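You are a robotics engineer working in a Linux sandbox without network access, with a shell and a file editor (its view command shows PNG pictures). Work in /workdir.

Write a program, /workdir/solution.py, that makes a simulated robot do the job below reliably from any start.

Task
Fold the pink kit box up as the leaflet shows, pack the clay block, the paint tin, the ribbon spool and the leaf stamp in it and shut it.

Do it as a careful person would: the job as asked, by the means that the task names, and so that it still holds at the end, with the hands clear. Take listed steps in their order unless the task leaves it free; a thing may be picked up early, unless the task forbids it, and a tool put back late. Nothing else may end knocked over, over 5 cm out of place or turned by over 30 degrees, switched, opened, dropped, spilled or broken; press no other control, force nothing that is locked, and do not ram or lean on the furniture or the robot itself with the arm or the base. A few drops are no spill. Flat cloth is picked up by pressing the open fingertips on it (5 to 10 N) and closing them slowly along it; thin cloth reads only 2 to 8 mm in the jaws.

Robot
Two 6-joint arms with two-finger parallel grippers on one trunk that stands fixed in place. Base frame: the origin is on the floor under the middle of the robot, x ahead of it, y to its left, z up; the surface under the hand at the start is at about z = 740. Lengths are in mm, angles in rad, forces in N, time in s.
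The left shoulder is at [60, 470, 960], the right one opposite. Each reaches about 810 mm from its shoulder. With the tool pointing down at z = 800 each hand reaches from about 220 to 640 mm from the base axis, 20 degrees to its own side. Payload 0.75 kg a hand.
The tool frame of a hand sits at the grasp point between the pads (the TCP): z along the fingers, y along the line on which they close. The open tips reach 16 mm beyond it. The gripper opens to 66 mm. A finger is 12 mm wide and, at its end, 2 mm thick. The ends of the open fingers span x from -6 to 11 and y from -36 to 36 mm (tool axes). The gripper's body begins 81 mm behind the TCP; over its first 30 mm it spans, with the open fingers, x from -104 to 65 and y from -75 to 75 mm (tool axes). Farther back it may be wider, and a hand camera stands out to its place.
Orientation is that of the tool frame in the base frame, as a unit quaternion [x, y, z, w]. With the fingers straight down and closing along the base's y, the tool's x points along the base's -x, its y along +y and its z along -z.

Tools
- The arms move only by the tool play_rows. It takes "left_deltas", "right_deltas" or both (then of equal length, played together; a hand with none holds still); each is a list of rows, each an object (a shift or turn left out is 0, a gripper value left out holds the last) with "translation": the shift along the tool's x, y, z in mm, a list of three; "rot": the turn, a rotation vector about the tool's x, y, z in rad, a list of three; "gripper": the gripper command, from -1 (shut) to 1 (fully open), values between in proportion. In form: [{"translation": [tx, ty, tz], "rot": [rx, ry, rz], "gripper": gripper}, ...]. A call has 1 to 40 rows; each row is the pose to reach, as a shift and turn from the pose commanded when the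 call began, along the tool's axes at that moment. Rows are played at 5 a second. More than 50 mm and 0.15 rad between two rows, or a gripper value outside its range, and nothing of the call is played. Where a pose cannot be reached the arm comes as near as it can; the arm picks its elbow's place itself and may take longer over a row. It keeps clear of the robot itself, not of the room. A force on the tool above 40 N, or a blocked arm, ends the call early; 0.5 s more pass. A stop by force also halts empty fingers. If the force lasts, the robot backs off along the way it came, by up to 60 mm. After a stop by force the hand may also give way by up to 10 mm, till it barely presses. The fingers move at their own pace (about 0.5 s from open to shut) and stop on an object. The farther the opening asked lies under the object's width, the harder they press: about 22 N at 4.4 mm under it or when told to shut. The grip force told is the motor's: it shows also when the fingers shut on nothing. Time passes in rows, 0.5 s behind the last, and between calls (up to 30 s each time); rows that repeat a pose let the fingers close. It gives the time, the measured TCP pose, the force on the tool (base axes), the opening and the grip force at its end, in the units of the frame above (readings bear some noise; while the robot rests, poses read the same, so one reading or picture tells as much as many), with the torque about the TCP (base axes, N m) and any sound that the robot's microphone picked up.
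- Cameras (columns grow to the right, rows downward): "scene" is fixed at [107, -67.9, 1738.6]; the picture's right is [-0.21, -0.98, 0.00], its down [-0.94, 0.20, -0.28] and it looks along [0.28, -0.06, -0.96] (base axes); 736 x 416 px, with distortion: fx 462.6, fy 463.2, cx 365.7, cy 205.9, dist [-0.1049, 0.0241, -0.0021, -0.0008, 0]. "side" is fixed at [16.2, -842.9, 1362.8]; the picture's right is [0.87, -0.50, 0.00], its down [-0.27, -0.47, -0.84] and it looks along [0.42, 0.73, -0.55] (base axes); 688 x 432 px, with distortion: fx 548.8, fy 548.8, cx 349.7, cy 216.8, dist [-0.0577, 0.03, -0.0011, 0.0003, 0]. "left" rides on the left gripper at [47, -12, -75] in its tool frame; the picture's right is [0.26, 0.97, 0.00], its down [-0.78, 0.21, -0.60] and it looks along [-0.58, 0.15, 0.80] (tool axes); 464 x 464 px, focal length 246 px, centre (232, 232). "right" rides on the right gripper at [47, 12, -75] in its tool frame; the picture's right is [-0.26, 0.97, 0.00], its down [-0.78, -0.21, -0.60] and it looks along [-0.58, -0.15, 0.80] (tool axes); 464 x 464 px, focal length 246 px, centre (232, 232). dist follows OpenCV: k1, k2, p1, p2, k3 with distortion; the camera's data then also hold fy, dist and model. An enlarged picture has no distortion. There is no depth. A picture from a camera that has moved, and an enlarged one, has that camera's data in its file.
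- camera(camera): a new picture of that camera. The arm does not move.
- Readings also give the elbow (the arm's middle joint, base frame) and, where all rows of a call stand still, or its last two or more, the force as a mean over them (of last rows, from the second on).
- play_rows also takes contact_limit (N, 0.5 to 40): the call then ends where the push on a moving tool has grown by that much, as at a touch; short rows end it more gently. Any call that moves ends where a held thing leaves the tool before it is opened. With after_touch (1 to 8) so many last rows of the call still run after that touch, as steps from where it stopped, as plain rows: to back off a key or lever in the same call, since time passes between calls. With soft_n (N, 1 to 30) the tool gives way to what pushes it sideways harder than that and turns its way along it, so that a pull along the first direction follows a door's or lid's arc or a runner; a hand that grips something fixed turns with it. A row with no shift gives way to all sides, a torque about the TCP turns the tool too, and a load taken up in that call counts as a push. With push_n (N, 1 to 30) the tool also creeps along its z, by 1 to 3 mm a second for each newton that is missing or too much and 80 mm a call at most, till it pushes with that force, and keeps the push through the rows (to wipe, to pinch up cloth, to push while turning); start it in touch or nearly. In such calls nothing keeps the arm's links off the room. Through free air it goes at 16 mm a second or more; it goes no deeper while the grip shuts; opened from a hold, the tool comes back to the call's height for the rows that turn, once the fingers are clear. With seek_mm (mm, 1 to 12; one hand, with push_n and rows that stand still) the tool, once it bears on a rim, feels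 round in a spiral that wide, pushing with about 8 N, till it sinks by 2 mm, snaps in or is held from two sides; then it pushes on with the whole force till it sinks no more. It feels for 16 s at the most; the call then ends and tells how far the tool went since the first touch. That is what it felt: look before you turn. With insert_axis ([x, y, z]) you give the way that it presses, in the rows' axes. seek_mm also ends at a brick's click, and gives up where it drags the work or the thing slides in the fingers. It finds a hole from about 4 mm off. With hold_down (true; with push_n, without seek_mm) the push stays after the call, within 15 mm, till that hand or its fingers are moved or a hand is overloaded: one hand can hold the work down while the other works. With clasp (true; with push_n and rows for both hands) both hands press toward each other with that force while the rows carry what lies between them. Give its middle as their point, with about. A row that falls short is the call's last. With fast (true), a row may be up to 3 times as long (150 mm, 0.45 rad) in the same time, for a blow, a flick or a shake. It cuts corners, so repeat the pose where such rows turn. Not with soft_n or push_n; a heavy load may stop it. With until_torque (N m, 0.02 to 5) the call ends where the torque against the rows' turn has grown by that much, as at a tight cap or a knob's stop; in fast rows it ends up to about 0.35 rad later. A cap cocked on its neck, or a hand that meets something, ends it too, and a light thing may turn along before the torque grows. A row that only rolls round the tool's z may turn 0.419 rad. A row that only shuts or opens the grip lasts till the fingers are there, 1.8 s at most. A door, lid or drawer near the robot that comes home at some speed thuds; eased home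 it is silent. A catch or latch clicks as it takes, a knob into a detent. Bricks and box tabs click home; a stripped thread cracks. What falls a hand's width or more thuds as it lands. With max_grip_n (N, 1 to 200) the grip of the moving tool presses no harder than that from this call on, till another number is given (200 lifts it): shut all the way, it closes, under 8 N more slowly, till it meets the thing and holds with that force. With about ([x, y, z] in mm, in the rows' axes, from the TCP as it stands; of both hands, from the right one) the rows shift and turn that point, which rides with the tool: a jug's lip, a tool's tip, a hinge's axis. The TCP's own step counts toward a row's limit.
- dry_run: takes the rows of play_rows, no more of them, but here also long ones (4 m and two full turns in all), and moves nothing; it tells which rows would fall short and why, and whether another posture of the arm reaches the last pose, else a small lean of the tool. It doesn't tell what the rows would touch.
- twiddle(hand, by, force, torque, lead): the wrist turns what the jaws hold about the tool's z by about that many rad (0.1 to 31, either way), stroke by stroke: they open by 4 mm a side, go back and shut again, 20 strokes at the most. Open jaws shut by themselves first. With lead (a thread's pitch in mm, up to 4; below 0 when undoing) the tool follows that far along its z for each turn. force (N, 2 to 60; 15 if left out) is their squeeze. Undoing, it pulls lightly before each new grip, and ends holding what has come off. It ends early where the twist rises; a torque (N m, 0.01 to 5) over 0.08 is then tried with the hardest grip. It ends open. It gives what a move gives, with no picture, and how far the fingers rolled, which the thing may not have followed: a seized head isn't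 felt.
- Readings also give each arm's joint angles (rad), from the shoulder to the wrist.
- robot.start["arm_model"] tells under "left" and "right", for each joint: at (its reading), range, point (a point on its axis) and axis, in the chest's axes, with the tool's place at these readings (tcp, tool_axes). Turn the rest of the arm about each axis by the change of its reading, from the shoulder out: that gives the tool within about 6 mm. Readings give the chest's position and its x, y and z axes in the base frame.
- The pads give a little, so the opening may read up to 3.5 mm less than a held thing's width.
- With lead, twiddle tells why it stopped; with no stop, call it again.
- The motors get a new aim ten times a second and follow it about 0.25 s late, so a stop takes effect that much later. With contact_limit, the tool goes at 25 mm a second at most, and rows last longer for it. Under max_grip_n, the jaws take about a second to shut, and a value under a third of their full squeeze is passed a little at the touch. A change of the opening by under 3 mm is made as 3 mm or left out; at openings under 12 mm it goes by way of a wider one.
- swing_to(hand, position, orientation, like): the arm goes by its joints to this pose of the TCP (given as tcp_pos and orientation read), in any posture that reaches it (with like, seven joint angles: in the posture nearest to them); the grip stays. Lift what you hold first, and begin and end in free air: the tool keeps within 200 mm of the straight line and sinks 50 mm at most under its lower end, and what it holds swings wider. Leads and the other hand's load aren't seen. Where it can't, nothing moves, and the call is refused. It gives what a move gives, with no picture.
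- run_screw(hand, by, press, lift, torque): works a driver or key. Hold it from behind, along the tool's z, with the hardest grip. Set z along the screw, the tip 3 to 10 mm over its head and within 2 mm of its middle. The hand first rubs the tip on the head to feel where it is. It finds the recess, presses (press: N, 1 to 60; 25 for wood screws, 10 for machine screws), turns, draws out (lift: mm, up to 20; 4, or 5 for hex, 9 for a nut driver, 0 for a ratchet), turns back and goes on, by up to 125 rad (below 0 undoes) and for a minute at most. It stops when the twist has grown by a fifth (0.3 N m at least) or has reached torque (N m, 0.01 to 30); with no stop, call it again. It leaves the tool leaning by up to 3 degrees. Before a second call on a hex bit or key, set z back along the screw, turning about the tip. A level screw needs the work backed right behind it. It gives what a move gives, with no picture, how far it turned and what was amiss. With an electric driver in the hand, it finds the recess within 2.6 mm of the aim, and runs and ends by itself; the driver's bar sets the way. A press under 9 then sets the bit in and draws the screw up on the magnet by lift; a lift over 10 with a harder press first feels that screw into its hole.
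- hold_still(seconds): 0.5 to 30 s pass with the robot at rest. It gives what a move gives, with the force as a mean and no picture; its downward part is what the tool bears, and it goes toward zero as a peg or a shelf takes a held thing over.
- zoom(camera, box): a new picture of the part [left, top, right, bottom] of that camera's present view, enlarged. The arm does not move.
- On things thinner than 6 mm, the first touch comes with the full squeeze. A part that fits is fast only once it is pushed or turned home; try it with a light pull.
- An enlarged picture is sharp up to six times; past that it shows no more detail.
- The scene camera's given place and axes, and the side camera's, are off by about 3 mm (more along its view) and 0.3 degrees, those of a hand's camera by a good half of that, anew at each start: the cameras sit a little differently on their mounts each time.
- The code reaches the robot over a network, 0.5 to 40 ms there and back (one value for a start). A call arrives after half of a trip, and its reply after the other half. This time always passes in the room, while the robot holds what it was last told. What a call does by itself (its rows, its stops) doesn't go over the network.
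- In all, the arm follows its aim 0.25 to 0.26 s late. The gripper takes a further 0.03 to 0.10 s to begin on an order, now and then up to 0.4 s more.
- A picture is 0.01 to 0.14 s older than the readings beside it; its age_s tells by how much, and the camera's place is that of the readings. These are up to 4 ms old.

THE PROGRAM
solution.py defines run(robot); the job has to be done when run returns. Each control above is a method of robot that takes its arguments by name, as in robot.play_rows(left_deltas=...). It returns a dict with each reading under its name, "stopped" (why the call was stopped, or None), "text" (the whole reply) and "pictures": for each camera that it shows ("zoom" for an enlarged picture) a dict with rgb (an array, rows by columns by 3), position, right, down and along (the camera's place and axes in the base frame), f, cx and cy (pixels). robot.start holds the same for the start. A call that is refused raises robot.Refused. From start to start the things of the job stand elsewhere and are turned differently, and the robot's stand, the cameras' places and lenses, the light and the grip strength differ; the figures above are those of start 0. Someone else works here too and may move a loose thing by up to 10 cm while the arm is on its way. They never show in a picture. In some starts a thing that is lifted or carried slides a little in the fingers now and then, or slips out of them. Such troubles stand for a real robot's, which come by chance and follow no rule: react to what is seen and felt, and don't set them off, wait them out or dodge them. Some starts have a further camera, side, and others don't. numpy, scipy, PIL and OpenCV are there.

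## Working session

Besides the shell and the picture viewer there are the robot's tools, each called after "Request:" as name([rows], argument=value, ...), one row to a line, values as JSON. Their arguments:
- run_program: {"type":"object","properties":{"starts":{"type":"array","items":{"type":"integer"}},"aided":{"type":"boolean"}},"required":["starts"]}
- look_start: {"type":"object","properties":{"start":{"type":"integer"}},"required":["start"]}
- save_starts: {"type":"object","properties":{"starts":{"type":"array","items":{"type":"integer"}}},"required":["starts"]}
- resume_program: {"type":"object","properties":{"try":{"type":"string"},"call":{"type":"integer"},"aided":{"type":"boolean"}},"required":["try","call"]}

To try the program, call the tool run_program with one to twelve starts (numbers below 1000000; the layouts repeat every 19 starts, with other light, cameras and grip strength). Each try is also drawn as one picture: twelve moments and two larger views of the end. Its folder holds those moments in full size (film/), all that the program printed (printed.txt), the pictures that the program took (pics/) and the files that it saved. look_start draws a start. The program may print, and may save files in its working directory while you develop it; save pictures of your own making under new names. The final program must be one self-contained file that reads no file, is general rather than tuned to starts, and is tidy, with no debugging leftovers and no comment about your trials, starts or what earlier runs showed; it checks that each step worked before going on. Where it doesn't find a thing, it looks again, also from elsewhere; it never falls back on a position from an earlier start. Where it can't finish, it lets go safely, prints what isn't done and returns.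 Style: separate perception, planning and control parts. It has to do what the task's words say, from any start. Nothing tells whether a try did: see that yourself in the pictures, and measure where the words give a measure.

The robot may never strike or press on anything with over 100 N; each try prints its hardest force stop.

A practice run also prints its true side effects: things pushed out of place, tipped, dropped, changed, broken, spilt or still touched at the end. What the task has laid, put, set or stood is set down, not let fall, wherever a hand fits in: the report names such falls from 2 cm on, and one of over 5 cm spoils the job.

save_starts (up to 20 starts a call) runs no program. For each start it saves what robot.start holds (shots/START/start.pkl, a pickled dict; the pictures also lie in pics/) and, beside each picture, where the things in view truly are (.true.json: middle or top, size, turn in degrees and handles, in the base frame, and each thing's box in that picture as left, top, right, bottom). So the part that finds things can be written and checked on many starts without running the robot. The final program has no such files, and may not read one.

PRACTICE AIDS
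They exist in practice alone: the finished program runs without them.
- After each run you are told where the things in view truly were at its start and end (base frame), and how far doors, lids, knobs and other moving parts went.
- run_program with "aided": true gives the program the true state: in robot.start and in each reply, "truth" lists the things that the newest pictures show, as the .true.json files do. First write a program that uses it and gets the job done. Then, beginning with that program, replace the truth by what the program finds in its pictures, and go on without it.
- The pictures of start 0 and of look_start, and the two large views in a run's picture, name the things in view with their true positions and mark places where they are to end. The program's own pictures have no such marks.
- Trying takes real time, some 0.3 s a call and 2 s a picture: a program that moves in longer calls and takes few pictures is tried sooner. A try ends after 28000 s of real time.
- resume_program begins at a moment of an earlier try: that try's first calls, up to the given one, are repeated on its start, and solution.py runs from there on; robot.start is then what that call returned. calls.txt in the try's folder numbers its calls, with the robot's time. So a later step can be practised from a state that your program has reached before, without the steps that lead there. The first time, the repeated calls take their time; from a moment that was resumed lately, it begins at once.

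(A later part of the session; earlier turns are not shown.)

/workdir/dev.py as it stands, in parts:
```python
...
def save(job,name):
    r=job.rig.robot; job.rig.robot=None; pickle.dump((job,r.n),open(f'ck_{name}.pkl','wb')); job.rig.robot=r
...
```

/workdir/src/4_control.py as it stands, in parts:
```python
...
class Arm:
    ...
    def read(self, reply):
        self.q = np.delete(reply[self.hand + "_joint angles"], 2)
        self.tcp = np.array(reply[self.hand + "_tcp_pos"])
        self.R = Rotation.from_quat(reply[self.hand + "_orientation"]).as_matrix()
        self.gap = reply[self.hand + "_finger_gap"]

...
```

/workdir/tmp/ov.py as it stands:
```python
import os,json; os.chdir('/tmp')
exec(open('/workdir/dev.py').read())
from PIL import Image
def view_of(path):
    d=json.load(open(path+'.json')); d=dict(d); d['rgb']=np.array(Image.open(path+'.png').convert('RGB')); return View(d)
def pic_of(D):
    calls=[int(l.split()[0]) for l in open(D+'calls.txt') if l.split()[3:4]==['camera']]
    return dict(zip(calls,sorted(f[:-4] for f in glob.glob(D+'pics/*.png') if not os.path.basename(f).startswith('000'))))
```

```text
truly, parts that move: pink kit box left side turns from 90 (shut) to 0 (open) degrees: 0 at the start, 0 to 134.9 on the way, 89.6 at the end; pink kit box left front ear turns from 90 (shut) to 0 (open) degrees: -0 at the start, -1.4 to 91.6 on the way, 89.6 at the end; pink kit box left back ear turns from 90 (shut) to 0 (open) degrees: 0 at the start, -1.4 to 172 on the way, 92.9 at the end; pink kit box front wall turns from 90 (shut) to 0 (open) degrees: -0 at the start, -0.1 to 91 on the way, 89.4 at the end; pink kit box back wall turns from 90 (shut) to 0 (open) degrees: -0 at the start, -0.5 to 83.3 on the way, 14.7 at the end; pink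 kit box inner wall turns from 90 (shut) to 0 (open) degrees: 0 at the start, 0 to 108.6 on the way, 88.2 at the end; pink kit box right front ear turns from 90 (shut) to 0 (open) degrees: -0 at the start, -0 to 91.7 on the way, 89.6 at the end; pink kit box wall top turns from 90 (shut) to 0 (open) degrees: -0 at the start, -0 to 98.2 on the way, 91 at the end
finished

start 126: the program ran to its end; ended at 1052 s after 413 calls; force stops 0; side effects: kit stamp was dropped, not set down; leaf stamp was let fall 5 cm into its place; picture: runs/080_start126/film.png
truly, at the start (base frame, mm): pink kit box middle [298.0, -121.0, 741.0], turned 138.0 degrees; clay block middle [452.0, 87.0, 749.0], turned -83.0 degrees; pink kit box inside top [297.0, -122.0, 743.0], turned 138.0 degrees; paint tin middle [582.0, 45.0, 749.0], turned -165.0 degrees; ribbon spool middle [550.0, -205.0, 749.0], turned -110.0 degrees; leaf stamp middle [603.0, -141.0, 749.0], turned -82.0 degrees; pink kit box right front ear middle [295.0, 40.0, 741.0], turned to -0.0 degrees (shut 90.0, open 0.0); pink kit box inner wall middle [413.0, 5.0, 741.0], turned to 0.0 degrees (shut 90.0, open 0.0); pink kit box wall top middle [394.0, -15.0, 741.0], turned to -0.0 degrees (shut 90.0, open 0.0); pink kit box front wall middle [376.0, -35.0, 741.0], turned to -0.0 degrees (shut 90.0, open 0.0); pink kit box right side middle [216.0, -47.0, 741.0], turned to 0.0 degrees (shut 90.0, open 0.0); pink kit box left back ear middle [303.0, -281.0, 741.0], turned to 0.0 degrees (shut 90.0, open 0.0); pink kit box left side middle [381.0, -195.0, 741.0], turned to 0.0 degrees (shut 90.0, open 0.0); leaflet middle [413.0, -467.0, 873.0], turned -133.0 degrees; pink kit box left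 front ear middle [459.0, -108.0, 741.0], turned to -0.0 degrees (shut 90.0, open 0.0); pink kit box back wall middle [221.0, -207.0, 741.0], turned to -0.0 degrees (shut 90.0, open 0.0)
truly, at the end (base frame, mm): pink kit box middle [410.0, -12.0, 741.0], turned 153.0 degrees; clay block middle [392.0, 21.0, 752.0], turned -27.0 degrees; pink kit box inside top [409.0, -13.0, 743.0], turned 153.0 degrees; paint tin middle [425.0, -56.0, 752.0], turned 167.0 degrees; ribbon spool middle [359.0, -42.0, 752.0], turned -107.0 degrees; leaf stamp middle [459.0, -6.0, 752.0], turned -89.0 degrees; leaflet middle [413.0, -467.0, 873.0], turned -133.0 degrees; pink kit box right front ear middle [400.0, 93.0, 766.0], turned to 89.6 degrees (shut 90.0, open 0.0); pink kit box wall top middle [451.0, 67.0, 790.0], turned to 88.5 degrees (shut 90.0, open 0.0); pink kit box front wall middle [452.0, 70.0, 766.0], turned to 89.4 degrees (shut 90.0, open 0.0); pink kit box lid flap middle [447.0, 59.0, 773.0], turned to 88.0 degrees (shut 90.0, open 0.0); pink kit box inner wall middle [449.0, 63.0, 766.0], turned to 90.6 degrees (shut 90.0, open 0.0); pink kit box right side middle [333.0, 28.0, 766.0], turned to 89.5 degrees (shut 90.0, open 0.0); pink kit box right lid wing middle [335.0, 23.0, 772.0], turned to 88.9 degrees (shut 90.0, open 0.0); pink kit box left front ear middle [502.0, 40.0, 766.0], turned to 89.6 degrees (shut 90.0, open 0.0); pink kit box lid middle [407.0, -18.0, 791.0], turned to 91.5 degrees (shut 90.0, open 0.0)
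truly, parts that move: pink kit box right front ear turns from 90 (shut) to 0 (open) degrees: -0 at the start, -0.2 to 91.1 on the way, 89.6 at the end; pink kit box inner wall turns from 90 (shut) to 0 (open) degrees: 0 at the start, 0 to 107 on the way, 90.6 at the end; pink kit box wall top turns from 90 (shut) to 0 (open) degrees: -0 at the start, -0 to 98.2 on the way, 88.5 at the end; pink kit box front wall turns from 90 (shut) to 0 (open) degrees: -0 at the start, -0.1 to 90.8 on the way, 89.4 at the end; pink kit box right side turns from 90 (shut) to 0 (open) degrees: 0 at the start, 0 to 133.5 on the way, 89.5 at the end; pink kit box left back ear turns from 90 (shut) to 0 (open) degrees: 0 at the start, -2 to 172 on the way, 93 at the end; pink kit box left side turns from 90 (shut) to 0 (open) degrees: 0 at the start, 0 to 135.9 on the way, 89.5 at the end; pink kit box left front ear turns from 90 (shut) to 0 (open) degrees: -0 at the start, -2.1 to 91 on the way, 89.6 at the end
packing the things: a move ended early: stopped in row 7 (right hand): the held thing left the tool; the commanded pose is now the measured one
finished

start 127: the program ran to its end; ended at 1283 s after 513 calls; force stops 3, the hardest at 40 N; side effects: none; picture: runs/080_start127/film.png
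truly, at the start (base frame, mm): pink kit box middle [323.0, -135.0, 741.0], turned 116.0 degrees; clay block middle [448.0, 70.0, 749.0], turned -51.0 degrees; pink kit box inside top [321.0, -135.0, 743.0], turned 116.0 degrees; paint tin middle [540.0, 21.0, 749.0], turned -157.0 degrees; ribbon spool middle [581.0, -250.0, 749.0], turned -159.0 degrees; leaf stamp middle [598.0, -63.0, 749.0], turned -144.0 degrees; pink kit box left side middle [372.0, -234.0, 741.0], turned to 0.0 degrees (shut 90.0, open 0.0); pink kit box left back ear middle [268.0, -285.0, 741.0], turned to 0.0 degrees (shut 90.0, open 0.0); pink kit box left front ear middle [477.0, -182.0, 741.0], turned to -0.0 degrees (shut 90.0, open 0.0); pink kit box right side middle [274.0, -35.0, 741.0], turned to 0.0 degrees (shut 90.0, open 0.0); pink kit box right front ear middle [379.0, 16.0, 741.0], turned to -0.0 degrees (shut 90.0, open 0.0); pink kit box front wall middle [427.0, -83.0, 741.0], turned to -0.0 degrees (shut 90.0, open 0.0); pink kit box back wall middle [219.0, -186.0, 741.0], turned to -0.0 degrees (shut 90.0, open 0.0); pink kit box wall top middle [451.0, -71.0, 741.0], turned to -0.0 degrees (shut 90.0, open 0.0); pink kit box inner wall middle [475.0, -59.0, 741.0], turned to 0.0 degrees (shut 90.0, open 0.0); leaflet middle [420.0, -500.0, 873.0], turned -147.0 degrees
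truly, at the end (base frame, mm): pink kit box middle [432.0, -10.0, 741.0], turned 161.0 degrees; clay block middle [414.0, 28.0, 752.0], turned -19.0 degrees; pink kit box inside top [432.0, -12.0, 743.0], turned 161.0 degrees; paint tin middle [446.0, -58.0, 752.0], turned -172.0 degrees; ribbon spool middle [381.0, -47.0, 752.0], turned -27.0 degrees; leaf stamp middle [481.0, -5.0, 752.0], turned 42.0 degrees; leaflet middle [420.0, -500.0, 873.0], turned -147.0 degrees; pink kit box right front ear middle [406.0, 92.0, 766.0], turned to 89.6 degrees (shut 90.0, open 0.0); pink kit box wall top middle [461.0, 74.0, 790.0], turned to 90.4 degrees (shut 90.0, open 0.0); pink kit box front wall middle [462.0, 77.0, 766.0], turned to 89.4 degrees (shut 90.0, open 0.0); pink kit box lid flap middle [458.0, 66.0, 771.0], turned to 87.6 degrees (shut 90.0, open 0.0); pink kit box inner wall middle [459.0, 70.0, 766.0], turned to 88.8 degrees (shut 90.0, open 0.0); pink kit box right side middle [350.0, 18.0, 766.0], turned to 89.5 degrees (shut 90.0, open 0.0); pink kit box right lid wing middle [354.0, 13.0, 772.0], turned to 93.0 degrees (shut 90.0, open 0.0); pink kit box left front ear middle [515.0, 55.0, 766.0], turned to 89.6 degrees (shut 90.0, open 0.0); pink kit box lid middle [430.0, -17.0, 790.0], turned to 92.0 degrees (shut 90.0, open 0.0)
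truly, parts that move: pink kit box left side turns from 90 (shut) to 0 (open) degrees: 0 at the start, 0 to 135.1 on the way, 89.5 at the end; pink kit box left back ear turns from 90 (shut) to 0 (open) degrees: 0 at the start, -1.8 to 172 on the way, 92.6 at the end; pink kit box left front ear turns from 90 (shut) to 0 (open) degrees: -0 at the start, -1.8 to 93.7 on the way, 89.6 at the end; pink kit box right side turns from 90 (shut) to 0 (open) degrees: 0 at the start, 0 to 128.5 on the way, 89.5 at the end; pink kit box right front ear turns from 90 (shut) to 0 (open) degrees: -0 at the start, -0 to 94.3 on the way, 89.6 at the end; pink kit box front wall turns from 90 (shut) to 0 (open) degrees: -0 at the start, -0.1 to 91.9 on the way, 89.4 at the end; pink kit box back wall turns from 90 (shut) to 0 (open) degrees: -0 at the start, -0.3 to 79.5 on the way, 18.9 at the end; pink kit box wall top turns from 90 (shut) to 0 (open) degrees: -0 at the start, -0 to 98.3 on the way, 90.4 at the end
raising the left-hand wall: a move ended early: stopped in row 13 (right hand): the force on the tool passed its limit at 40 N (the readings are from after the stop); the commanded pose is now the measured one
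raising the back wall: a move ended early: stopped in row 12 (left hand): the force on the tool passed its limit at 40 N (the readings are from after the stop); the commanded pose is now the measured one
raising the back wall: a move ended early: stopped in row 8 (left hand): the force on the tool passed its limit at 40 N (the readings are from after the stop); the commanded pose is now the measured one
finished

start 128: the program ran to its end; ended at 1065 s after 422 calls; force stops 0; side effects: none; picture: runs/080_start128/film.png
truly, at the start (base frame, mm): pink kit box middle [335.0, -131.0, 741.0], turned 154.0 degrees; clay block middle [422.0, 85.0, 749.0], turned -31.0 degrees; pink kit box inside top [334.0, -133.0, 743.0], turned 154.0 degrees; paint tin middle [572.0, 9.0, 749.0], turned -131.0 degrees; ribbon spool middle [588.0, -178.0, 749.0], turned -137.0 degrees; leaf stamp middle [607.0, -87.0, 749.0], turned -132.0 degrees; leaflet middle [427.0, -505.0, 873.0], turned -132.0 degrees; pink kit box left back ear middle [385.0, -283.0, 741.0], turned to 0.0 degrees (shut 90.0, open 0.0); pink kit box left lid wing middle [326.0, -382.0, 741.0], turned to 0.0 degrees (shut 90.0, open 0.0); pink kit box inner wall middle [408.0, 22.0, 741.0], turned to 0.0 degrees (shut 90.0, open 0.0); pink kit box right front ear middle [286.0, 22.0, 741.0], turned to -0.0 degrees (shut 90.0, open 0.0); pink kit box wall top middle [397.0, -2.0, 741.0], turned to -0.0 degrees (shut 90.0, open 0.0); pink kit box left side middle [435.0, -179.0, 741.0], turned to 0.0 degrees (shut 90.0, open 0.0); pink kit box front wall middle [385.0, -27.0, 741.0], turned to -0.0 degrees (shut 90.0, open 0.0); pink kit box back wall middle [285.0, -236.0, 741.0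], turned to -0.0 degrees (shut 90.0, open 0.0); pink kit box lid middle [237.0, -335.0, 741.0], turned to 0.0 degrees (shut 90.0, open 0.0)
truly, at the end (base frame, mm): pink kit box middle [419.0, -6.0, 741.0], turned 156.0 degrees; clay block middle [400.0, 27.0, 752.0], turned -24.0 degrees; pink kit box inside top [418.0, -7.0, 743.0], turned 156.0 degrees; paint tin middle [431.0, -47.0, 752.0], turned -155.0 degrees; ribbon spool middle [470.0, 2.0, 752.0], turned -161.0 degrees; leaf stamp middle [372.0, -32.0, 752.0], turned -24.0 degrees; pink kit box right front ear middle [402.0, 99.0, 766.0], turned to 89.6 degrees (shut 90.0, open 0.0); leaflet middle [427.0, -505.0, 873.0], turned -132.0 degrees; pink kit box wall top middle [455.0, 75.0, 789.0], turned to 91.1 degrees (shut 90.0, open 0.0); pink kit box front wall middle [456.0, 78.0, 766.0], turned to 89.4 degrees (shut 90.0, open 0.0); pink kit box lid flap middle [451.0, 68.0, 772.0], turned to 87.8 degrees (shut 90.0, open 0.0); pink kit box inner wall middle [453.0, 72.0, 766.0], turned to 88.1 degrees (shut 90.0, open 0.0); pink kit box right side middle [340.0, 30.0, 766.0], turned to 89.5 degrees (shut 90.0, open 0.0); pink kit box right lid wing middle [342.0, 25.0, 772.0], turned to 88.5 degrees (shut 90.0, open 0.0); pink kit box left front ear middle [507.0, 52.0, 766.0], turned to 89.6 degrees (shut 90.0, open 0.0); pink kit box lid middle [416.0, -12.0, 791.0], turned to 91.7 degrees (shut 90.0, open 0.0)
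truly, parts that move: pink kit box left back ear turns from 90 (shut) to 0 (open) degrees: 0 at the start, -3.7 to 172 on the way, 93 at the end; pink kit box left lid wing turns from 90 (shut) to 0 (open) degrees: 0 at the start, 0 to 172 on the way, 90.1 at the end; pink kit box inner wall turns from 90 (shut) to 0 (open) degrees: 0 at the start, 0 to 107.8 on the way, 88.1 at the end; pink kit box right front ear turns from 90 (shut) to 0 (open) degrees: -0 at the start, -0 to 91.5 on the way, 89.6 at the end; pink kit box wall top turns from 90 (shut) to 0 (open) degrees: -0 at the start, -0 to 98 on the way, 91.1 at the end; pink kit box left side turns from 90 (shut) to 0 (open) degrees: 0 at the start, 0 to 136.2 on the way, 89.5 at the end; pink kit box front wall turns from 90 (shut) to 0 (open) degrees: -0 at the start, -0.1 to 91 on the way, 89.4 at the end; pink kit box back wall turns from 90 (shut) to 0 (open) degrees: -0 at the start, -0.3 to 83.5 on the way, 13 at the end
finished

start 129: the program ran to its end; ended at 1104 s after 437 calls; force stops 1, the hardest at 40 N; side effects: none; picture: runs/080_start129/film.png
truly, at the start (base frame, mm): pink kit box middle [298.0, -178.0, 741.0], turned 130.0 degrees; clay block middle [453.0, 88.0, 749.0], turned -30.0 degrees; pink kit box inside top [297.0, -179.0, 743.0], turned 130.0 degrees; paint tin middle [520.0, -39.0, 749.0], turned -118.0 degrees; ribbon spool middle [544.0, -165.0, 749.0], turned -140.0 degrees; leaf stamp middle [602.0, -116.0, 749.0], turned -89.0 degrees; pink kit box right front ear middle [317.0, -18.0, 741.0], turned to -0.0 degrees (shut 90.0, open 0.0); leaflet middle [540.0, -408.0, 873.0], turned -134.0 degrees; pink kit box left side middle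 [369.0, -262.0, 741.0], turned to 0.0 degrees (shut 90.0, open 0.0); pink kit box left back ear middle [281.0, -336.0, 741.0], turned to 0.0 degrees (shut 90.0, open 0.0); pink kit box right side middle [227.0, -93.0, 741.0], turned to 0.0 degrees (shut 90.0, open 0.0); pink kit box left front ear middle [459.0, -187.0, 741.0], turned to -0.0 degrees (shut 90.0, open 0.0); pink kit box wall top middle [408.0, -86.0, 741.0], turned to -0.0 degrees (shut 90.0, open 0.0); pink kit box front wall middle [387.0, -103.0, 741.0], turned to -0.0 degrees (shut 90.0, open 0.0); pink kit box inner wall middle [428.0, -68.0, 741.0], turned to 0.0 degrees (shut 90.0, open 0.0); pink kit box back wall middle [210.0, -252.0, 741.0], turned to -0.0 degrees (shut 90.0, open 0.0)
truly, at the end (base frame, mm): pink kit box middle [416.0, -7.0, 741.0], turned 155.0 degrees; clay block middle [395.0, 29.0, 752.0], turned -26.0 degrees; pink kit box inside top [415.0, -8.0, 743.0], turned 155.0 degrees; paint tin middle [366.0, -36.0, 752.0], turned 126.0 degrees; ribbon spool middle [423.0, -66.0, 752.0], turned 134.0 degrees; leaf stamp middle [464.0, -6.0, 752.0], turned -86.0 degrees; pink kit box right front ear middle [402.0, 98.0, 766.0], turned to 89.6 degrees (shut 90.0, open 0.0); pink kit box wall top middle [454.0, 73.0, 790.0], turned to 89.2 degrees (shut 90.0, open 0.0); pink kit box front wall middle [455.0, 76.0, 766.0], turned to 89.4 degrees (shut 90.0, open 0.0); pink kit box lid flap middle [450.0, 66.0, 772.0], turned to 87.8 degrees (shut 90.0, open 0.0); pink kit box inner wall middle [452.0, 70.0, 766.0], turned to 90.0 degrees (shut 90.0, open 0.0); pink kit box right side middle [337.0, 30.0, 766.0], turned to 89.5 degrees (shut 90.0, open 0.0); pink kit box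 right lid wing middle [340.0, 25.0, 772.0], turned to 88.7 degrees (shut 90.0, open 0.0); leaflet middle [540.0, -408.0, 873.0], turned -134.0 degrees; pink kit box left front ear middle [506.0, 48.0, 766.0], turned to 89.6 degrees (shut 90.0, open 0.0); pink kit box lid middle [413.0, -13.0, 790.0], turned to 91.8 degrees (shut 90.0, open 0.0)
truly, parts that move: pink kit box right front ear turns from 90 (shut) to 0 (open) degrees: -0 at the start, -0.1 to 90.7 on the way, 89.6 at the end; pink kit box left side turns from 90 (shut) to 0 (open) degrees: 0 at the start, 0 to 139.6 on the way, 89.5 at the end; pink kit box left back ear turns from 90 (shut) to 0 (open) degrees: 0 at the start, -10.4 to 172 on the way, 92.9 at the end; pink kit box right side turns from 90 (shut) to 0 (open) degrees: 0 at the start, 0 to 131.2 on the way, 89.5 at the end; pink kit box left front ear turns from 90 (shut) to 0 (open) degrees: -0 at the start, -10.5 to 90.8 on the way, 89.6 at the end; pink kit box wall top turns from 90 (shut) to 0 (open) degrees: -0 at the start, -0 to 98.3 on the way, 89.2 at the end; pink kit box front wall turns from 90 (shut) to 0 (open) degrees: -0 at the start, -0.1 to 90.7 on the way, 89.4 at the end; pink kit box inner wall turns from 90 (shut) to 0 (open) degrees: 0 at the start, 0 to 108 on the way, 90 at the end
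raising the back wall: a move ended early: stopped in row 12 (left hand): the force on the tool passed its limit at 40 N (the readings are from after the stop); the commanded pose is now the measured one
finished

start 131: the program ran to its end; ended at 1124 s after 455 calls; force stops 1, the hardest at 40 N; side effects: none; picture: runs/080_start131/film.png
truly, at the start (base frame, mm): pink kit box middle [326.0, -152.0, 741.0], turned 142.0 degrees; clay block middle [421.0, 78.0, 749.0], turned -35.0 degrees; pink kit box inside top [325.0, -153.0, 743.0], turned 142.0 degrees; paint tin middle [561.0, 27.0, 749.0], turned -145.0 degrees; ribbon spool middle [585.0, -162.0, 749.0], turned -117.0 degrees; leaf stamp middle [570.0, -77.0, 749.0], turned -128.0 degrees; pink kit box left side middle [413.0, -221.0, 741.0], turned to 0.0 degrees (shut 90.0, open 0.0); pink kit box left back ear middle [341.0, -311.0, 741.0], turned to 0.0 degrees (shut 90.0, open 0.0); pink kit box back wall middle [254.0, -243.0, 741.0], turned to -0.0 degrees (shut 90.0, open 0.0); leaflet middle [397.0, -459.0, 873.0], turned -134.0 degrees; pink kit box right front ear middle [312.0, 9.0, 741.0], turned to -0.0 degrees (shut 90.0, open 0.0); pink kit box left front ear middle [485.0, -129.0, 741.0], turned to -0.0 degrees (shut 90.0, open 0.0); pink kit box left lid wing middle [263.0, -395.0, 741.0], turned to 0.0 degrees (shut 90.0, open 0.0); pink kit box front wall middle [398.0, -61.0, 741.0], turned to -0.0 degrees (shut 90.0, open 0.0); pink kit box right side middle [239.0, -84.0, 741.0], turned to 0.0 degrees (shut 90.0, open 0.0); pink kit box lid middle [186.0, -330.0, 741.0], turned to 0.0 degrees (shut 90.0, open 0.0)
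truly, at the end (base frame, mm): pink kit box middle [425.0, -11.0, 741.0], turned 155.0 degrees; clay block middle [407.0, 21.0, 752.0], turned -24.0 degrees; pink kit box inside top [424.0, -13.0, 743.0], turned 155.0 degrees; paint tin middle [433.0, -61.0, 752.0], turned 163.0 degrees; ribbon spool middle [475.0, -5.0, 752.0], turned -143.0 degrees; leaf stamp middle [371.0, -35.0, 752.0], turned -115.0 degrees; leaflet middle [397.0, -459.0, 873.0], turned -134.0 degrees; pink kit box right front ear middle [410.0, 93.0, 766.0], turned to 89.6 degrees (shut 90.0, open 0.0); pink kit box wall top middle [462.0, 69.0, 790.0], turned to 89.3 degrees (shut 90.0, open 0.0); pink kit box front wall middle [463.0, 72.0, 766.0], turned to 89.4 degrees (shut 90.0, open 0.0); pink kit box lid flap middle [459.0, 61.0, 772.0], turned to 87.9 degrees (shut 90.0, open 0.0); pink kit box inner wall middle [460.0, 65.0, 766.0], turned to 89.9 degrees (shut 90.0, open 0.0); pink kit box right side middle [346.0, 25.0, 766.0], turned to 89.5 degrees (shut 90.0, open 0.0); pink kit box right lid wing middle [349.0, 20.0, 772.0], turned to 89.1 degrees (shut 90.0, open 0.0); pink kit box left front ear middle [514.0, 45.0, 766.0], turned to 89.6 degrees (shut 90.0, open 0.0); pink kit box lid middle [422.0, -18.0, 791.0], turned to 91.6 degrees (shut 90.0, open 0.0)
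truly, parts that move: pink kit box left side turns from 90 (shut) to 0 (open) degrees: 0 at the start, 0 to 135.7 on the way, 89.5 at the end; pink kit box left back ear turns from 90 (shut) to 0 (open) degrees: 0 at the start, -1.7 to 172 on the way, 92.8 at the end; pink kit box back wall turns from 90 (shut) to 0 (open) degrees: -0 at the start, -0.5 to 83.3 on the way, 15.7 at the end; pink kit box right front ear turns from 90 (shut) to 0 (open) degrees: -0 at the start, -0.2 to 91.6 on the way, 89.6 at the end; pink kit box left front ear turns from 90 (shut) to 0 (open) degrees: -0 at the start, -1.8 to 91.3 on the way, 89.6 at the end; pink kit box left lid wing turns from 90 (shut) to 0 (open) degrees: 0 at the start, 0 to 172 on the way, 90.1 at the end; pink kit box front wall turns from 90 (shut) to 0 (open) degrees: -0 at the start, -0.1 to 91 on the way, 89.4 at the end; pink kit box right side turns from 90 (shut) to 0 (open) degrees: 0 at the start, 0 to 133.5 on the way, 89.5 at the end
setting the paint tin aside: the paint tin is not in the grip
raising the back wall: a move ended early: stopped in row 12 (left hand): the force on the tool passed its limit at 40 N (the readings are from after the stop); the commanded pose is now the measured one
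finished

start 132: the program ran to its end; ended at 1072 s after 430 calls; force stops 1, the hardest at 40 N; side effects: none; picture: runs/080_start132/film.png
truly, at the start (base frame, mm): pink kit box middle [294.0, -118.0, 741.0], turned 127.0 degrees; clay block middle [414.0, 124.0, 749.0], turned -49.0 degrees; pink kit box inside top [293.0, -119.0, 743.0], turned 127.0 degrees; paint tin middle [538.0, 64.0, 749.0], turned -100.0 degrees; ribbon spool middle [563.0, -230.0, 749.0], turned -136.0 degrees; leaf stamp middle [589.0, -88.0, 749.0], turned -91.0 degrees; leaflet middle [400.0, -481.0, 873.0], turned -150.0 degrees; pink kit box right front ear middle [320.0, 41.0, 741.0], turned to -0.0 degrees (shut 90.0, open 0.0); pink kit box inner wall middle [429.0, -14.0, 741.0], turned to 0.0 degrees (shut 90.0, open 0.0); pink kit box wall top middle [408.0, -31.0, 741.0], turned to -0.0 degrees (shut 90.0, open 0.0); pink kit box front wall middle [386.0, -47.0, 741.0], turned to -0.0 degrees (shut 90.0, open 0.0); pink kit box right side middle [227.0, -30.0, 741.0], turned to 0.0 degrees (shut 90.0, open 0.0); pink kit box left back ear middle [270.0, -275.0, 741.0], turned to 0.0 degrees (shut 90.0, open 0.0); pink kit box left front ear middle [455.0, -134.0, 741.0], turned to -0.0 degrees (shut 90.0, open 0.0); pink kit box left lid wing middle [173.0, -337.0, 741.0], turned to 0.0 degrees (shut 90.0, open 0.0); pink kit box left side middle [361.0, -206.0, 741.0], turned to 0.0 degrees (shut 90.0, open 0.0)
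truly, at the end (base frame, mm): pink kit box middle [422.0, -9.0, 741.0], turned 159.0 degrees; clay block middle [397.0, 26.0, 752.0], turned 159.0 degrees; pink kit box inside top [421.0, -11.0, 743.0], turned 159.0 degrees; paint tin middle [429.0, -54.0, 752.0], turned -122.0 degrees; ribbon spool middle [472.0, -4.0, 752.0], turned -127.0 degrees; leaf stamp middle [368.0, -36.0, 752.0], turned 10.0 degrees; leaflet middle [400.0, -481.0, 873.0], turned -150.0 degrees; pink kit box right front ear middle [400.0, 94.0, 766.0], turned to 89.6 degrees (shut 90.0, open 0.0); pink kit box wall top middle [454.0, 73.0, 790.0], turned to 89.6 degrees (shut 90.0, open 0.0); pink kit box front wall middle [455.0, 76.0, 766.0], turned to 89.4 degrees (shut 90.0, open 0.0); pink kit box lid flap middle [451.0, 66.0, 773.0], turned to 88.0 degrees (shut 90.0, open 0.0); pink kit box inner wall middle [452.0, 70.0, 766.0], turned to 89.5 degrees (shut 90.0, open 0.0); pink kit box right side middle [341.0, 22.0, 766.0], turned to 89.6 degrees (shut 90.0, open 0.0); pink kit box right lid wing middle [344.0, 17.0, 772.0], turned to 88.7 degrees (shut 90.0, open 0.0); pink kit box left front ear middle [507.0, 52.0, 766.0], turned to 89.6 degrees (shut 90.0, open 0.0); pink kit box lid middle [419.0, -16.0, 791.0], turned to 91.5 degrees (shut 90.0, open 0.0)
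truly, parts that move: pink kit box right front ear turns from 90 (shut) to 0 (open) degrees: -0 at the start, -0 to 91.5 on the way, 89.6 at the end; pink kit box inner wall turns from 90 (shut) to 0 (open) degrees: 0 at the start, 0 to 108.9 on the way, 89.5 at the end; pink kit box wall top turns from 90 (shut) to 0 (open) degrees: -0 at the start, -0 to 98.1 on the way, 89.6 at the end; pink kit box front wall turns from 90 (shut) to 0 (open) degrees: -0 at the start, -0.1 to 90.9 on the way, 89.4 at the end; pink kit box right side turns from 90 (shut) to 0 (open) degrees: 0 at the start, 0 to 131.2 on the way, 89.6 at the end; pink kit box left back ear turns from 90 (shut) to 0 (open) degrees: 0 at the start, -1.3 to 172 on the way, 93.3 at the end; pink kit box left front ear turns from 90 (shut) to 0 (open) degrees: -0 at the start, -1.3 to 91.3 on the way, 89.6 at the end; pink kit box left lid wing turns from 90 (shut) to 0 (open) degrees: 0 at the start, 0 to 172 on the way, 90.5 at the end
raising the back wall: a move ended early: stopped in row 13 (left hand): the force on the tool passed its limit at 40 N (the readings are from after the stop); the commanded pose is now the measured one
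finished
```

```bash
cd /workdir; cat tmp/cl.sh; sed -n '/^transfer leaf stamp/,/^STAGE shut/p' runs/080_start126/log.txt | tail -32 | cut -c1-150
```

```text
#!/bin/bash
# cl.sh run from to : compact log
awk "/$2/,/${3:-ZZZ}/" /workdir/runs/$1/log.txt | grep -v "  try\|^plans" | sed -E 's/ side-=[^#]* inner=[0-9]+//; s/ side-=.* front=[0-9]+//; s/  */ /g; s/\[ /[/g; s/a move ended early: stopped in//; s/: the force.*/ FORCE/; s/; the comm.*//; s/n=[0-9]+ tip //g; s/\.[0-9]([] ])/\1/g; s/left/L/g; s/right/R/g' | cut -c1-${W:-170}
transfer leaf stamp [329.9 526.4] -> [329.4 329.5] right (180, 0, -30, 1) -8
#376 right n=14 tip [330.1 528. ] z79.8 miss [ 1.3 -1.  -1.2] gap 66.0 F-10,4,2 g0 B[280.  294.2 150. ] side-=89 side+=89 frontE-=90 frontE+=90 backE-
thing leaf stamp  25 [330.6 527.1] 278 0.88
#378 right n=4 tip [330.  527.4] z27.8 miss [-0.2 -0.7 -2.2] gap 66.0 F3,-1,3 g0 B[280.  294.2 150. ] side-=89 side+=89 frontE-=90 frontE+=90 backE-=9
#379 right n=3 tip [330.5 527.9] z8.6 miss [ 0.5 -0.7 -0.4] gap 66.0 F-8,4,3 g0 B[280.  294.2 150. ] side-=89 side+=89 frontE-=90 frontE+=90 backE-=93
#380 right n=4 tip [331.6 527.6] z8.8 miss [ 1.1  0.3 -0.2] gap 49.4 F-7,4,3 g10 B[280.  294.2 150. ] side-=89 side+=89 frontE-=90 frontE+=90 backE-=9
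#381 right n=3 tip [328.8 528.4] z36.3 miss [-0.3 -2.3 -2.7] gap 49.4 F7,-4,-4 g10 B[280.  294.2 150. ] side-=89 side+=89 frontE-=90 frontE+=90 backE-
T STOP a move ended early: stopped in row 7 (right hand): the held thing left the tool; the commanded pose is now the measured one
#382 right n=7 tip [329.5 329.7] z86.8 miss [-0.4  0.3  0.5] gap 31.7 F4,-1,0 g0 B[280.  294.2 150. ] side-=89 side+=89 frontE-=90 frontE+=90 backE-=9
#383 right n=5 tip [328.4 327.6] z104.4 miss [-2.2  0.7 -2.5] gap 43.9 F-1,-1,-5 g0 B[280.  294.2 150. ] side-=89 side+=89 frontE-=90 frontE+=90 backE
  try right 511 1.0 sur 0.6 m 887 [ 1.7  1.2  0.1  0.  -0.   0.  -0.  -0. ] 
chose True 1 {}
#386 right n=15 tip [-86.2 451.8] z241.3 miss [-1.5 -0.4  1.3] gap 66.0 F6,-2,1 g0 B[280.  294.2 150. ] side-=89 side+=89 frontE-=90 frontE+=90 backE-
  try scene 634 0.97 sur 0.6 m 10844 [-1.7 -1.1 -0.  -0.1  0.  -0.   0.1 -0. ] 
chose True 1 {}
thing leaf stamp  9 [311.5 508. ] 232 0.03
thing clay block  9 [293.7 259.2] 330 0.85
thing paint tin  9 [259.6 335.9] 0 0.92
thing ribbon spool  9 [226.9 279.8] 0 0.81
thing leaf stamp  400 [321.4 329.8] 268 0.75
pack cpu12 #387 t=974 box [284.  296.3] 60.4 err [4.4 1.3 0.4] 
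STAGE shut
```

View /workdir/runs/080_start126/film.png

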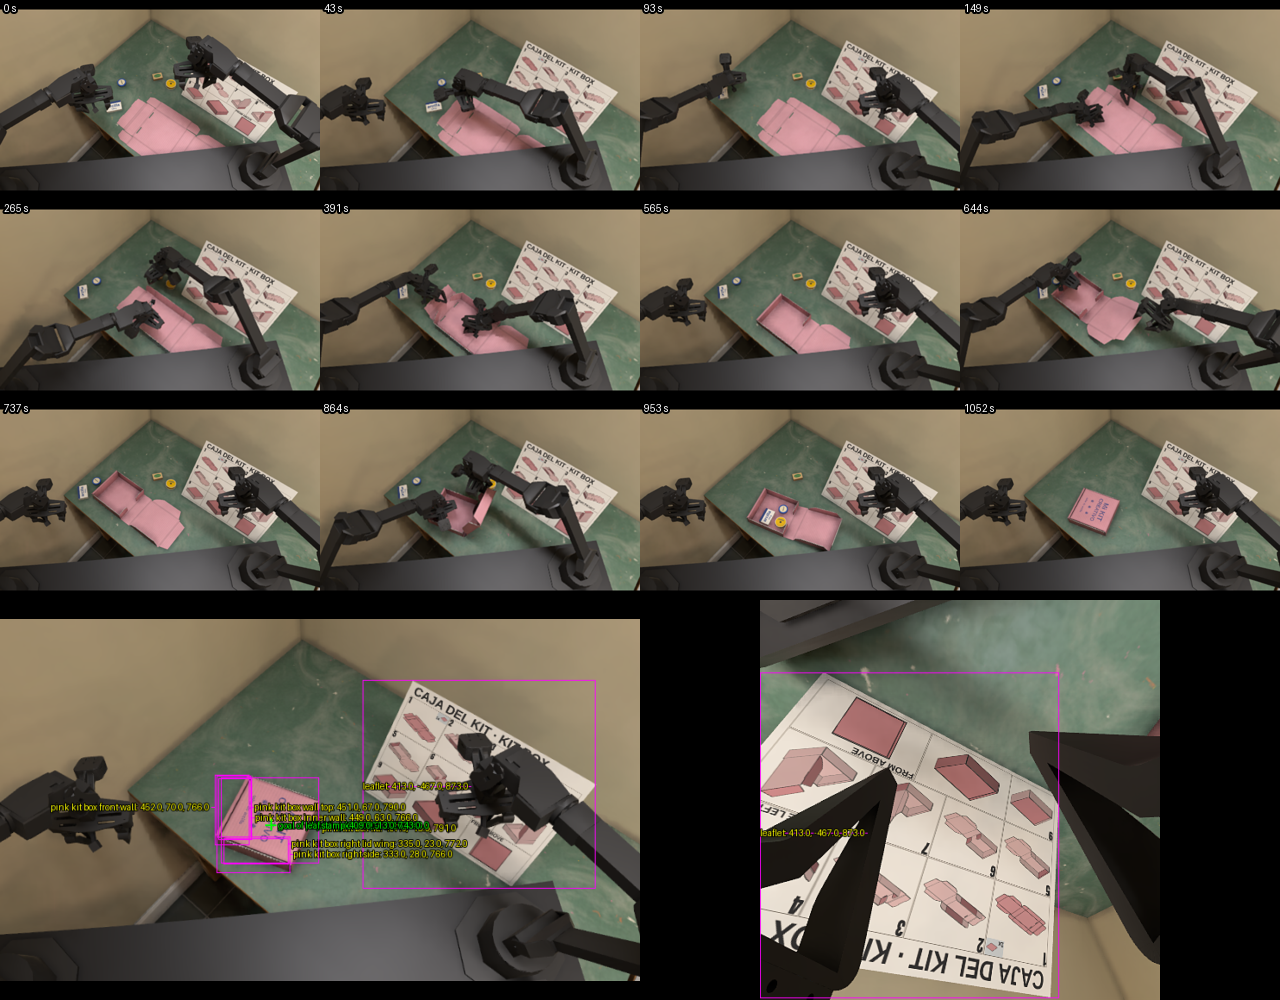

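```bash
cd /workdir && f(){ sed -E 's/ B\[.*//; s/  */ /g; s/\[ /[/g; s/n=[0-9]+ tip //; s/; the comm.*//' | grep -v "^chose\|^plans" | cut -c1-130; }; echo 122; awk '/^STAGE pack/,/^STAGE shut/' runs/080_start122/log.txt | awk '/^transfer paint/,/^transfer ribbon/' | f | head -30; awk '/^STAGE pack/,/^STAGE shut/' runs/080_start122/log.txt | awk '/^transfer leaf/,0' | f | head -22; echo 124;  awk '/^STAGE pack/,/^transfer paint/' runs/080_start124/log.txt | f | grep -v "try\|thing [plr]" | head -44
```

```text
122
transfer paint tin [257.2 539.2] -> [243.8 341.7] right (270, 0, 10, 1) 301
#362 right [256.1 539.1] z77.2 miss [-0.7 -0.7 -1.8] gap 66.1 F-9,4,0 g0
thing paint tin 25 [256.5 539.9] 0 0.85
#364 right [255. 541.4] z25.6 miss [0.1 -2. -2.5] gap 66.1 F3,-2,2 g0
#365 right [254.4 540.9] z5.4 miss [-0.7 -2.1 -1.6] gap 66.1 F2,-2,2 g0
#366 right [253. 541.2] z1.7 miss [-1.5 -3.3 -5.3] gap 44.8 F0,-0,5 g10
#367 right [257.2 541. ] z37.1 miss [1.3 -0.2 0. ] gap 44.8 F-2,1,-5 g10
#368 right [241.1 340.7] z79.9 miss [-2.6 -1.1 -1.9] gap 44.8 F-11,2,-1 g10
look right 56 0.69 sur 0.3 [0.2 -0.1 0. ] [0. -0. -0.] [-0.2 0.1 0.1 0.2 -0.3 0.1 -0. 0.1] POOR
#370 right [251.9 539.1] z38.6 miss [-3.7 -2.7 -8.4] gap 44.8 F3,-2,0 g10
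#371 right [253.4 541.4] z1.8 miss [-1. -3.2 -5.2] gap 44.8 F2,-1,3 g10
#372 right [256.8 541.1] z81.1 miss [1.1 -0.6 2.1] gap 55.4 F-2,2,-4 g0
 try right 163 0.88 sur 0.6 m 3 [-0.5 -2.2 0.3 0.1 -0.5 0.4 0.1 -0.1] 
#374 right [-85.9 452.4] z240.9 miss [-0.8 -0.7 0.9] gap 66.1 F4,-3,2 g0
 try scene 419 0.87 sur 0.6 m 16814 [0.5 2. -0.2 -0.1 0.1 -0. 0.4 0.6] 
thing leaf stamp 9 [380.1 559.6] 260 0.87
thing ribbon spool 9 [298.1 604.9] 0 0.80
thing paint tin 9 [255.1 542.7] 0 0.91
thing clay block 9 [290.2 259.3] 330 0.93
transfer paint tin [255.1 542.7] -> [243.7 342. ] right (270, 0, 10, 1) 301
#376 right [254.5 544.4] z78.8 miss [0.8 -1.6 -0.2] gap 66.1 F-8,4,1 g0
thing paint tin 25 [254.3 543.4] 0 0.84
#378 right [254. 545.3] z26.0 miss [1.1 -1.6 -2. ] gap 66.1 F2,-2,2 g0
#379 right [253.2 544.5] z4.9 miss [0. -1.5 -2.1] gap 66.1 F2,-1,2 g0
#380 right [252.6 545.5] z4.3 miss [0.3 -2.7 -2.7] gap 44.8 F0,0,5 g10
#381 right [253.5 544.7] z37.9 miss [0.3 -1.5 0.9] gap 44.8 F-1,1,-4 g10
#382 right [242.2 341.3] z78.6 miss [-1.4 -0.6 -3.2] gap 44.8 F-11,1,-1 g10
look right 54 0.68 sur 0.4 [0.3 -0.1 0. ] [-0. -0. 0.] [-0.2 0. -0. 0.1 -0. -0. -0. -0.2] POOR
#384 right [242.2 340.3] z8.2 miss [-2.2 0.2 -1.6] gap 44.8 F3,0,7 g10
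#385 right [243.6 339.6] z83.9 miss [-1.7 1.6 2.1] gap 55.3 F-2,1,-3 g0
transfer leaf stamp [380.1 559.6] -> [231.5 273. ] right (180, 8, -38, 1) 71
#402 right [380.3 557.5] z84.2 miss [-1.4 1.6 -2. ] gap 66.1 F-8,3,1 g0
thing leaf stamp 25 [380.1 559.6] 260 0.85
#404 right [378.9 558.1] z31.3 miss [-1.8 0.2 -3.9] gap 66.1 F-11,6,2 g0
#405 right [380.3 557.5] z10.7 miss [-1.4 1.6 -3.5] gap 66.1 F-13,5,4 g0
#406 right [381.7 558.2] z11.1 miss [0.2 2.1 -3.2] gap 0.0 F-8,4,3 g0
#407 right [381.4 555.6] z75.5 miss [-2. 1.6 1.5] gap 28.1 F-2,1,-4 g0
 try right 0 0.0 sur 0.0 m 0 [0. 0. 0. 0. 0. 0. 0. 0.] POOR
#409 right [-85.3 450.1] z242.6 miss [-2. 1.4 2.6] gap 66.1 F4,-3,2 g0
 try scene 416 0.87 sur 0.1 m 17099 [0. 0.1 0.1 -0. 0.1 0.1 -0. 0.3] 
thing leaf stamp 9 [367.4 549.7] 208 0.04
thing clay block 9 [289.6 258.8] 330 0.91
thing paint tin 9 [241.1 340.8] 0 0.91
thing ribbon spool 9 [312.3 336.1] 0 0.74
thing ribbon spool F1 9 [313. 338.2] 0 0.89
thing leaf stamp 400 [300.2 578.7] 262 0.85
transfer leaf stamp [300.2 578.7] -> [231.6 273. ] right (270, 0, -20, 1) -21
#411 right [303.8 581. ] z82.2 miss [4.2 0.9 2.2] gap 56.0 F2,-2,2 g0
thing leaf stamp 25 [301.6 580.1] 262 0.89
#413 right [299.6 581.4] z26.2 miss [-0.5 -2.3 -2.8] gap 56.0 F3,-2,2 g0
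#414 right [301.2 582. ] z8.0 miss [1. -1.6 -0.1] gap 56.0 F4,-4,1 g0
#415 right [299.5 580.8] z2.4 miss [-1. -2. -5.6] gap 33.5 F3,-3,4 g10
124
STAGE pack
transfer clay block [545.2 204.6] -> [294.5 259.7] left (90, 0, 0, 1) 62
#357 left [548.1 203.3] z78.0 miss [1.1 3. -0. ] gap 65.5 F-2,11,0 g0
thing clay block 25 [547.3 203.9] 268 0.87
#359 left [548. 201.7] z25.5 miss [-1.1 2.1 -0.5] gap 65.5 F-1,-2,2 g0
#360 left [548.2 201.3] z4.5 miss [-1.1 2.5 -1.5] gap 65.5 F0,-1,2 g0
#361 left [547.6 198.6] z0.6 miss [-3.5 4. -5.4] gap 0.0 F-0,5,2 g0
#362 left [550. 197.8] z76.2 miss [1.2 2.3 2.2] gap 28.0 F0,1,-3 g0
#364 left [437.2 28.7] z171.5 miss [-0.5 -1.1 1.5] gap 66.1 F0,-7,0 g0
thing clay block 9 [476.6 220.8] 268 0.91
transfer clay block [476.6 220.8] -> [294.5 259.7] left (270, 0, 0, 1) 62
#366 left [474.1 221.8] z78.0 miss [-1.1 -2.4 -0. ] gap 66.1 F0,10,-0 g0
thing clay block 25 [476.6 223.7] 268 0.88
#368 left [474.1 223.4] z23.5 miss [-2. -1.5 -2.5] gap 66.1 F-1,-1,2 g0
#369 left [473.7 222.6] z4.1 miss [-2.8 -1.2 -1.8] gap 66.1 F-0,-1,3 g0
#370 left [473.8 221.7] z0.8 miss [-3.4 -0.5 -5.2] gap 49.8 F-0,-4,6 g6
#371 left [474.5 224.2] z36.8 miss [-1.1 -1.8 0.8] gap 50.4 F0,-0,-4 g0
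#372 left [474.9 224.6] z48.6 miss [0.1 0.1 0.3] gap 32.2 F0,1,-0 g0
#373 left [474.3 224.7] z72.3 miss [-0.3 -0.4 -1.7] gap 44.0 F-0,-0,-3 g0
#376 left [439.7 28. ] z170.6 miss [0.8 1.2 0.6] gap 66.1 F-0,-7,0 g0
thing clay block 9 [471.6 221.6] 268 0.95
transfer clay block [471.6 221.6] -> [294.5 259.7] left (270, 0, 0, 1) 62
#378 left [470.8 220.8] z76.5 miss [-1.1 -0. -1.5] gap 66.1 F0,8,1 g0
thing clay block 25 [473. 221.6] 268 0.88
#380 left [472.8 219.3] z24.8 miss [-1.7 1.4 -1.2] gap 66.1 F-0,-1,2 g0
#381 left [472.7 218.8] z4.2 miss [-2.1 1.7 -1.7] gap 66.1 F-0,1,2 g0
#382 left [472.5 219. ] z2.3 miss [-2.2 1.4 -3.7] gap 49.8 F-0,5,4 g6
#383 left [473.2 221.6] z35.3 miss [0.2 0.1 -0.7] gap 49.8 F1,1,-5 g7
#385 left [293.7 258.4] z78.4 miss [-1.5 0.4 -2.4] gap 49.8 F5,10,-0 g6
look left 149 1.0 sur 0.5 [-0.1 -0.2 -0.1] [-0. -0. 0.] [0.2 0.2 -0.1 0.1 -0. -0.3 0.1 -0.1] 
#387 left [293.6 259.7] z11.1 miss [-0.9 -0.8 2.3] gap 49.8 F2,6,8 g7
#388 left [294.1 259.6] z82.0 miss [-0.6 -0.4 1.2] gap 59.4 F0,0,-4 g0
#390 left [438.8 29.1] z171.0 miss [0.9 -0.3 1. ] gap 65.5 F-1,-7,0 g0
thing clay block 9 [292.5 260.4] 330 0.95
transfer paint tin [551.5 302.7] -> [250.9 338.2] left (90, 0, -30, 1) 300
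```

```bash
cd /workdir && cat src/2_vision.py | sed -n 60,202p; python3 - <<'E'
exec(open('/workdir/tmp/ov.py').read())
P=pic_of('/workdir/runs/080_start122/'); 
a=[np.array(Image.open(P[k]+'.png').convert('RGB')) for k in (369,383)]
Image.fromarray(np.hstack(a)).save('/workdir/tmp/a.png')
E
```

```text
        pixel = np.floor(self.project(points)).astype(int)
        size = np.array(layer.shape[1::-1])
        seen = np.all((pixel >= 0) & (pixel < size), -1) & (self.depth(points) > 10)
        pixel = np.clip(pixel, 0, size - 1)
        values = layer[pixel[..., 1], pixel[..., 0]]
        values[~seen] = outside
        return values

    def card_edges(self):
        """Pixels where pink card ends over the table, and the normals there."""
        red = self.smooth[..., 0] - self.smooth[..., 1]
        kernel = np.ones((7, 7), np.uint8)
        level = red - (cv2.dilate(red, kernel) + cv2.erode(red, kernel)) / 2
        near = ((ndimage.distance_transform_edt(~self.pink) < 2.5)
                & (ndimage.distance_transform_edt(~self.green) < 5))
        points = []
        for step in ((0, 1), (1, 0)):
            here = level[:level.shape[0] - step[0], :level.shape[1] - step[1]]
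            there = level[step[0]:, step[1]:]
            crossing = (here * there < 0) & (np.abs(here - there) > 3) & near[step[0]:, step[1]:]
            part = here[crossing] / (here[crossing] - there[crossing])
            points.append(np.argwhere(crossing) + part[:, None] * step)
        points = np.vstack(points)
        index = tuple(np.round(points).astype(int).T)
        slope = np.stack([cv2.Sobel(red, -1, 1, 0, ksize=5)[index], cv2.Sobel(red, -1, 0, 1, ksize=5)[index]], 1)
        return points[:, ::-1] + 0.5, -slope / (np.linalg.norm(slope, axis=1, keepdims=True) + 1e-6)


# ---- the box in a picture

def rim_samples(outline, spacing=2.0):
    """Points along a panel's outline, with the directions out of the panel."""
    following = np.roll(outline, -1, 0)
    sense = np.sign(np.sum(outline[:, 0] * following[:, 1] - outline[:, 1] * following[:, 0]))
    points, normals = [], []
    for a, b in zip(outline, following):
        count = max(1, int(np.linalg.norm(b - a) / spacing))
        points += [a + (b - a) * (i + 0.5) / count for i in range(count)]
        normals += [sense * unit([b[1] - a[1], a[0] - b[0]])] * count
    return np.c_[points, np.zeros(len(points))], np.c_[normals, np.zeros(len(points))]


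SLOTS = [np.array([(83, 29.5 * s), (87.5, 29.5 * s), (87.5, 66 * s), (83, 66 * s)]) for s in (1, -1)]
RIMS = {name: [rim_samples(panel.outline)] for name, panel in PANELS.items()}
RIMS["base"] += [(points, -normals) for points, normals in map(rim_samples, SLOTS)]


def shown_faces(view, box):
    """For each panel: its frame, and the height in the card of the face that the camera sees."""
    return {name: (R, t, CARD if (view.origin - t) @ R[:, 2] > CARD / 2 else 0.0)
            for name, (R, t) in box.frames().items()}


def silhouette(view, box):
    mask = np.zeros(view.pink.shape, np.uint8)
    for name, (R, t, face) in shown_faces(view, box).items():
        loops = [(points + face * UP) @ R.T + t for points, _ in RIMS[name]]
        loops = [np.clip(view.project(points[view.depth(points) > 15]), -5000, 5000) for points in loops]
        cv2.fillPoly(mask, [np.round((loop - 0.5) * 16).astype(np.int32) for loop in loops if len(loop) > 2], 1, shift=4)
    return mask


def misfit(view, box):
    """The area in square mm that shows table well inside this box's outline, or card well outside it."""
    card, scale = silhouette(view, box), (view.origin[2] - TABLE_Z) / view.focal[0]
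    kernel = np.ones((2 * max(round(1.2 / scale), 1) + 1,) * 2, np.uint8)
    return scale ** 2 * (view.green[cv2.erode(card, kernel) > 0].sum() + view.pink[cv2.dilate(card, kernel) == 0].sum())


def contour(view, box):
    """The rim points that make up the box's outline: {panel: (points, tangents)} on the flat blank."""
    mask, found = silhouette(view, box), {}
    size = np.array(mask.shape[::-1])
    for name, (R, t, face) in shown_faces(view, box).items():
        flat, normals = map(np.vstack, zip(*RIMS[name]))
        flat, tangents = flat + face * UP, np.cross(UP, normals) * (1 if face else -1)
        points = flat @ R.T + t
        pixels, outward = edge_in_picture(view, points, tangents @ R.T)
        probe = np.floor(pixels + 2.5 * outward).astype(int)
        keep = np.all((probe > -40) & (probe < size + 40), 1) & (view.depth(points) > 30)
        probe = np.clip(probe, 0, size - 1)
        keep &= mask[probe[:, 1], probe[:, 0]] == 0
        if keep.any():
            found[name] = (flat[keep], tangents[keep])
    return found


def edge_in_picture(view, points, tangents):
    pixels = view.project(points)
    along = view.project(points + 0.5 * tangents) - pixels
    along /= np.linalg.norm(along, axis=1, keepdims=True) + 1e-9
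    return pixels, along[:, ::-1] * [-1, 1]


class Fit(namedtuple("Fit", "values information matched share surprise")):
    @property
    def good(self):
        return self.matched > 80 and self.share > 0.55 and self.surprise < 10

    @property
    def close(self):
        return self.share > 0.75


def fit_outline(view, place, prior, scales=(14, 9, 5, 3, 2, 1.2, 0.9, 0.9)):
    """Bring the box's outline onto the card's edges in the picture.

    place(values) gives the box and the camera's view for a vector of unknowns, which start
    at zero with the covariance `prior`. Gives the values, the information that the picture
    holds on them, the number of matched edge pixels, their share of all, and how many
    standard deviations the values lie from zero.
    """
    edges, edge_normals = view.card_edges()
    values, sigma = np.zeros(len(prior)), np.sqrt(np.diag(prior))
    stiffness = np.linalg.inv(prior)

    def rim(values, outline):
        box, seen = place(values)
        frames = box.frames()
        return edge_in_picture(seen, np.vstack([p @ frames[n][0].T + frames[n][1] for n, (p, _) in outline.items()]),
                               np.vstack([d @ frames[n][0].T for n, (_, d) in outline.items()]))

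    for scale in scales:
        box, seen = place(values)
        outline = contour(seen, box)
        if not outline or len(edges) < 20:
            return Fit(values * 0, stiffness * 0, 0, 0.0, 0.0)
        pixels, normals = rim(values, outline)
        slopes = np.stack([np.sum((rim(values + step, outline)[0] - pixels) * normals, 1) / step.sum()
                           for step in np.diag(sigma * 0.02)], 1)
        tree = cKDTree(np.c_[pixels, normals * (2 * scale + 3)])
        distance, nearest = tree.query(np.c_[edges, edge_normals * (2 * scale + 3)])
        offset, A = np.sum((edges - pixels[nearest]) * normals[nearest], 1), slopes[nearest]
        close, change = distance < 4 * scale + 4, np.zeros(len(values))
        for _ in range(4):
            miss = offset - A @ change
            weight = close / (1 + (miss / scale) ** 2) ** 2 / 12
            information = A.T @ (A * weight[:, None])
            change = np.linalg.solve(information + stiffness, A.T @ (weight * offset) - stiffness @ values)
        values = values + change
    matched = int(np.sum(close & (np.abs(miss) < 1.3)))
    return Fit(values, information, matched, matched / len(edges), np.sqrt(values @ stiffness @ values))
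```

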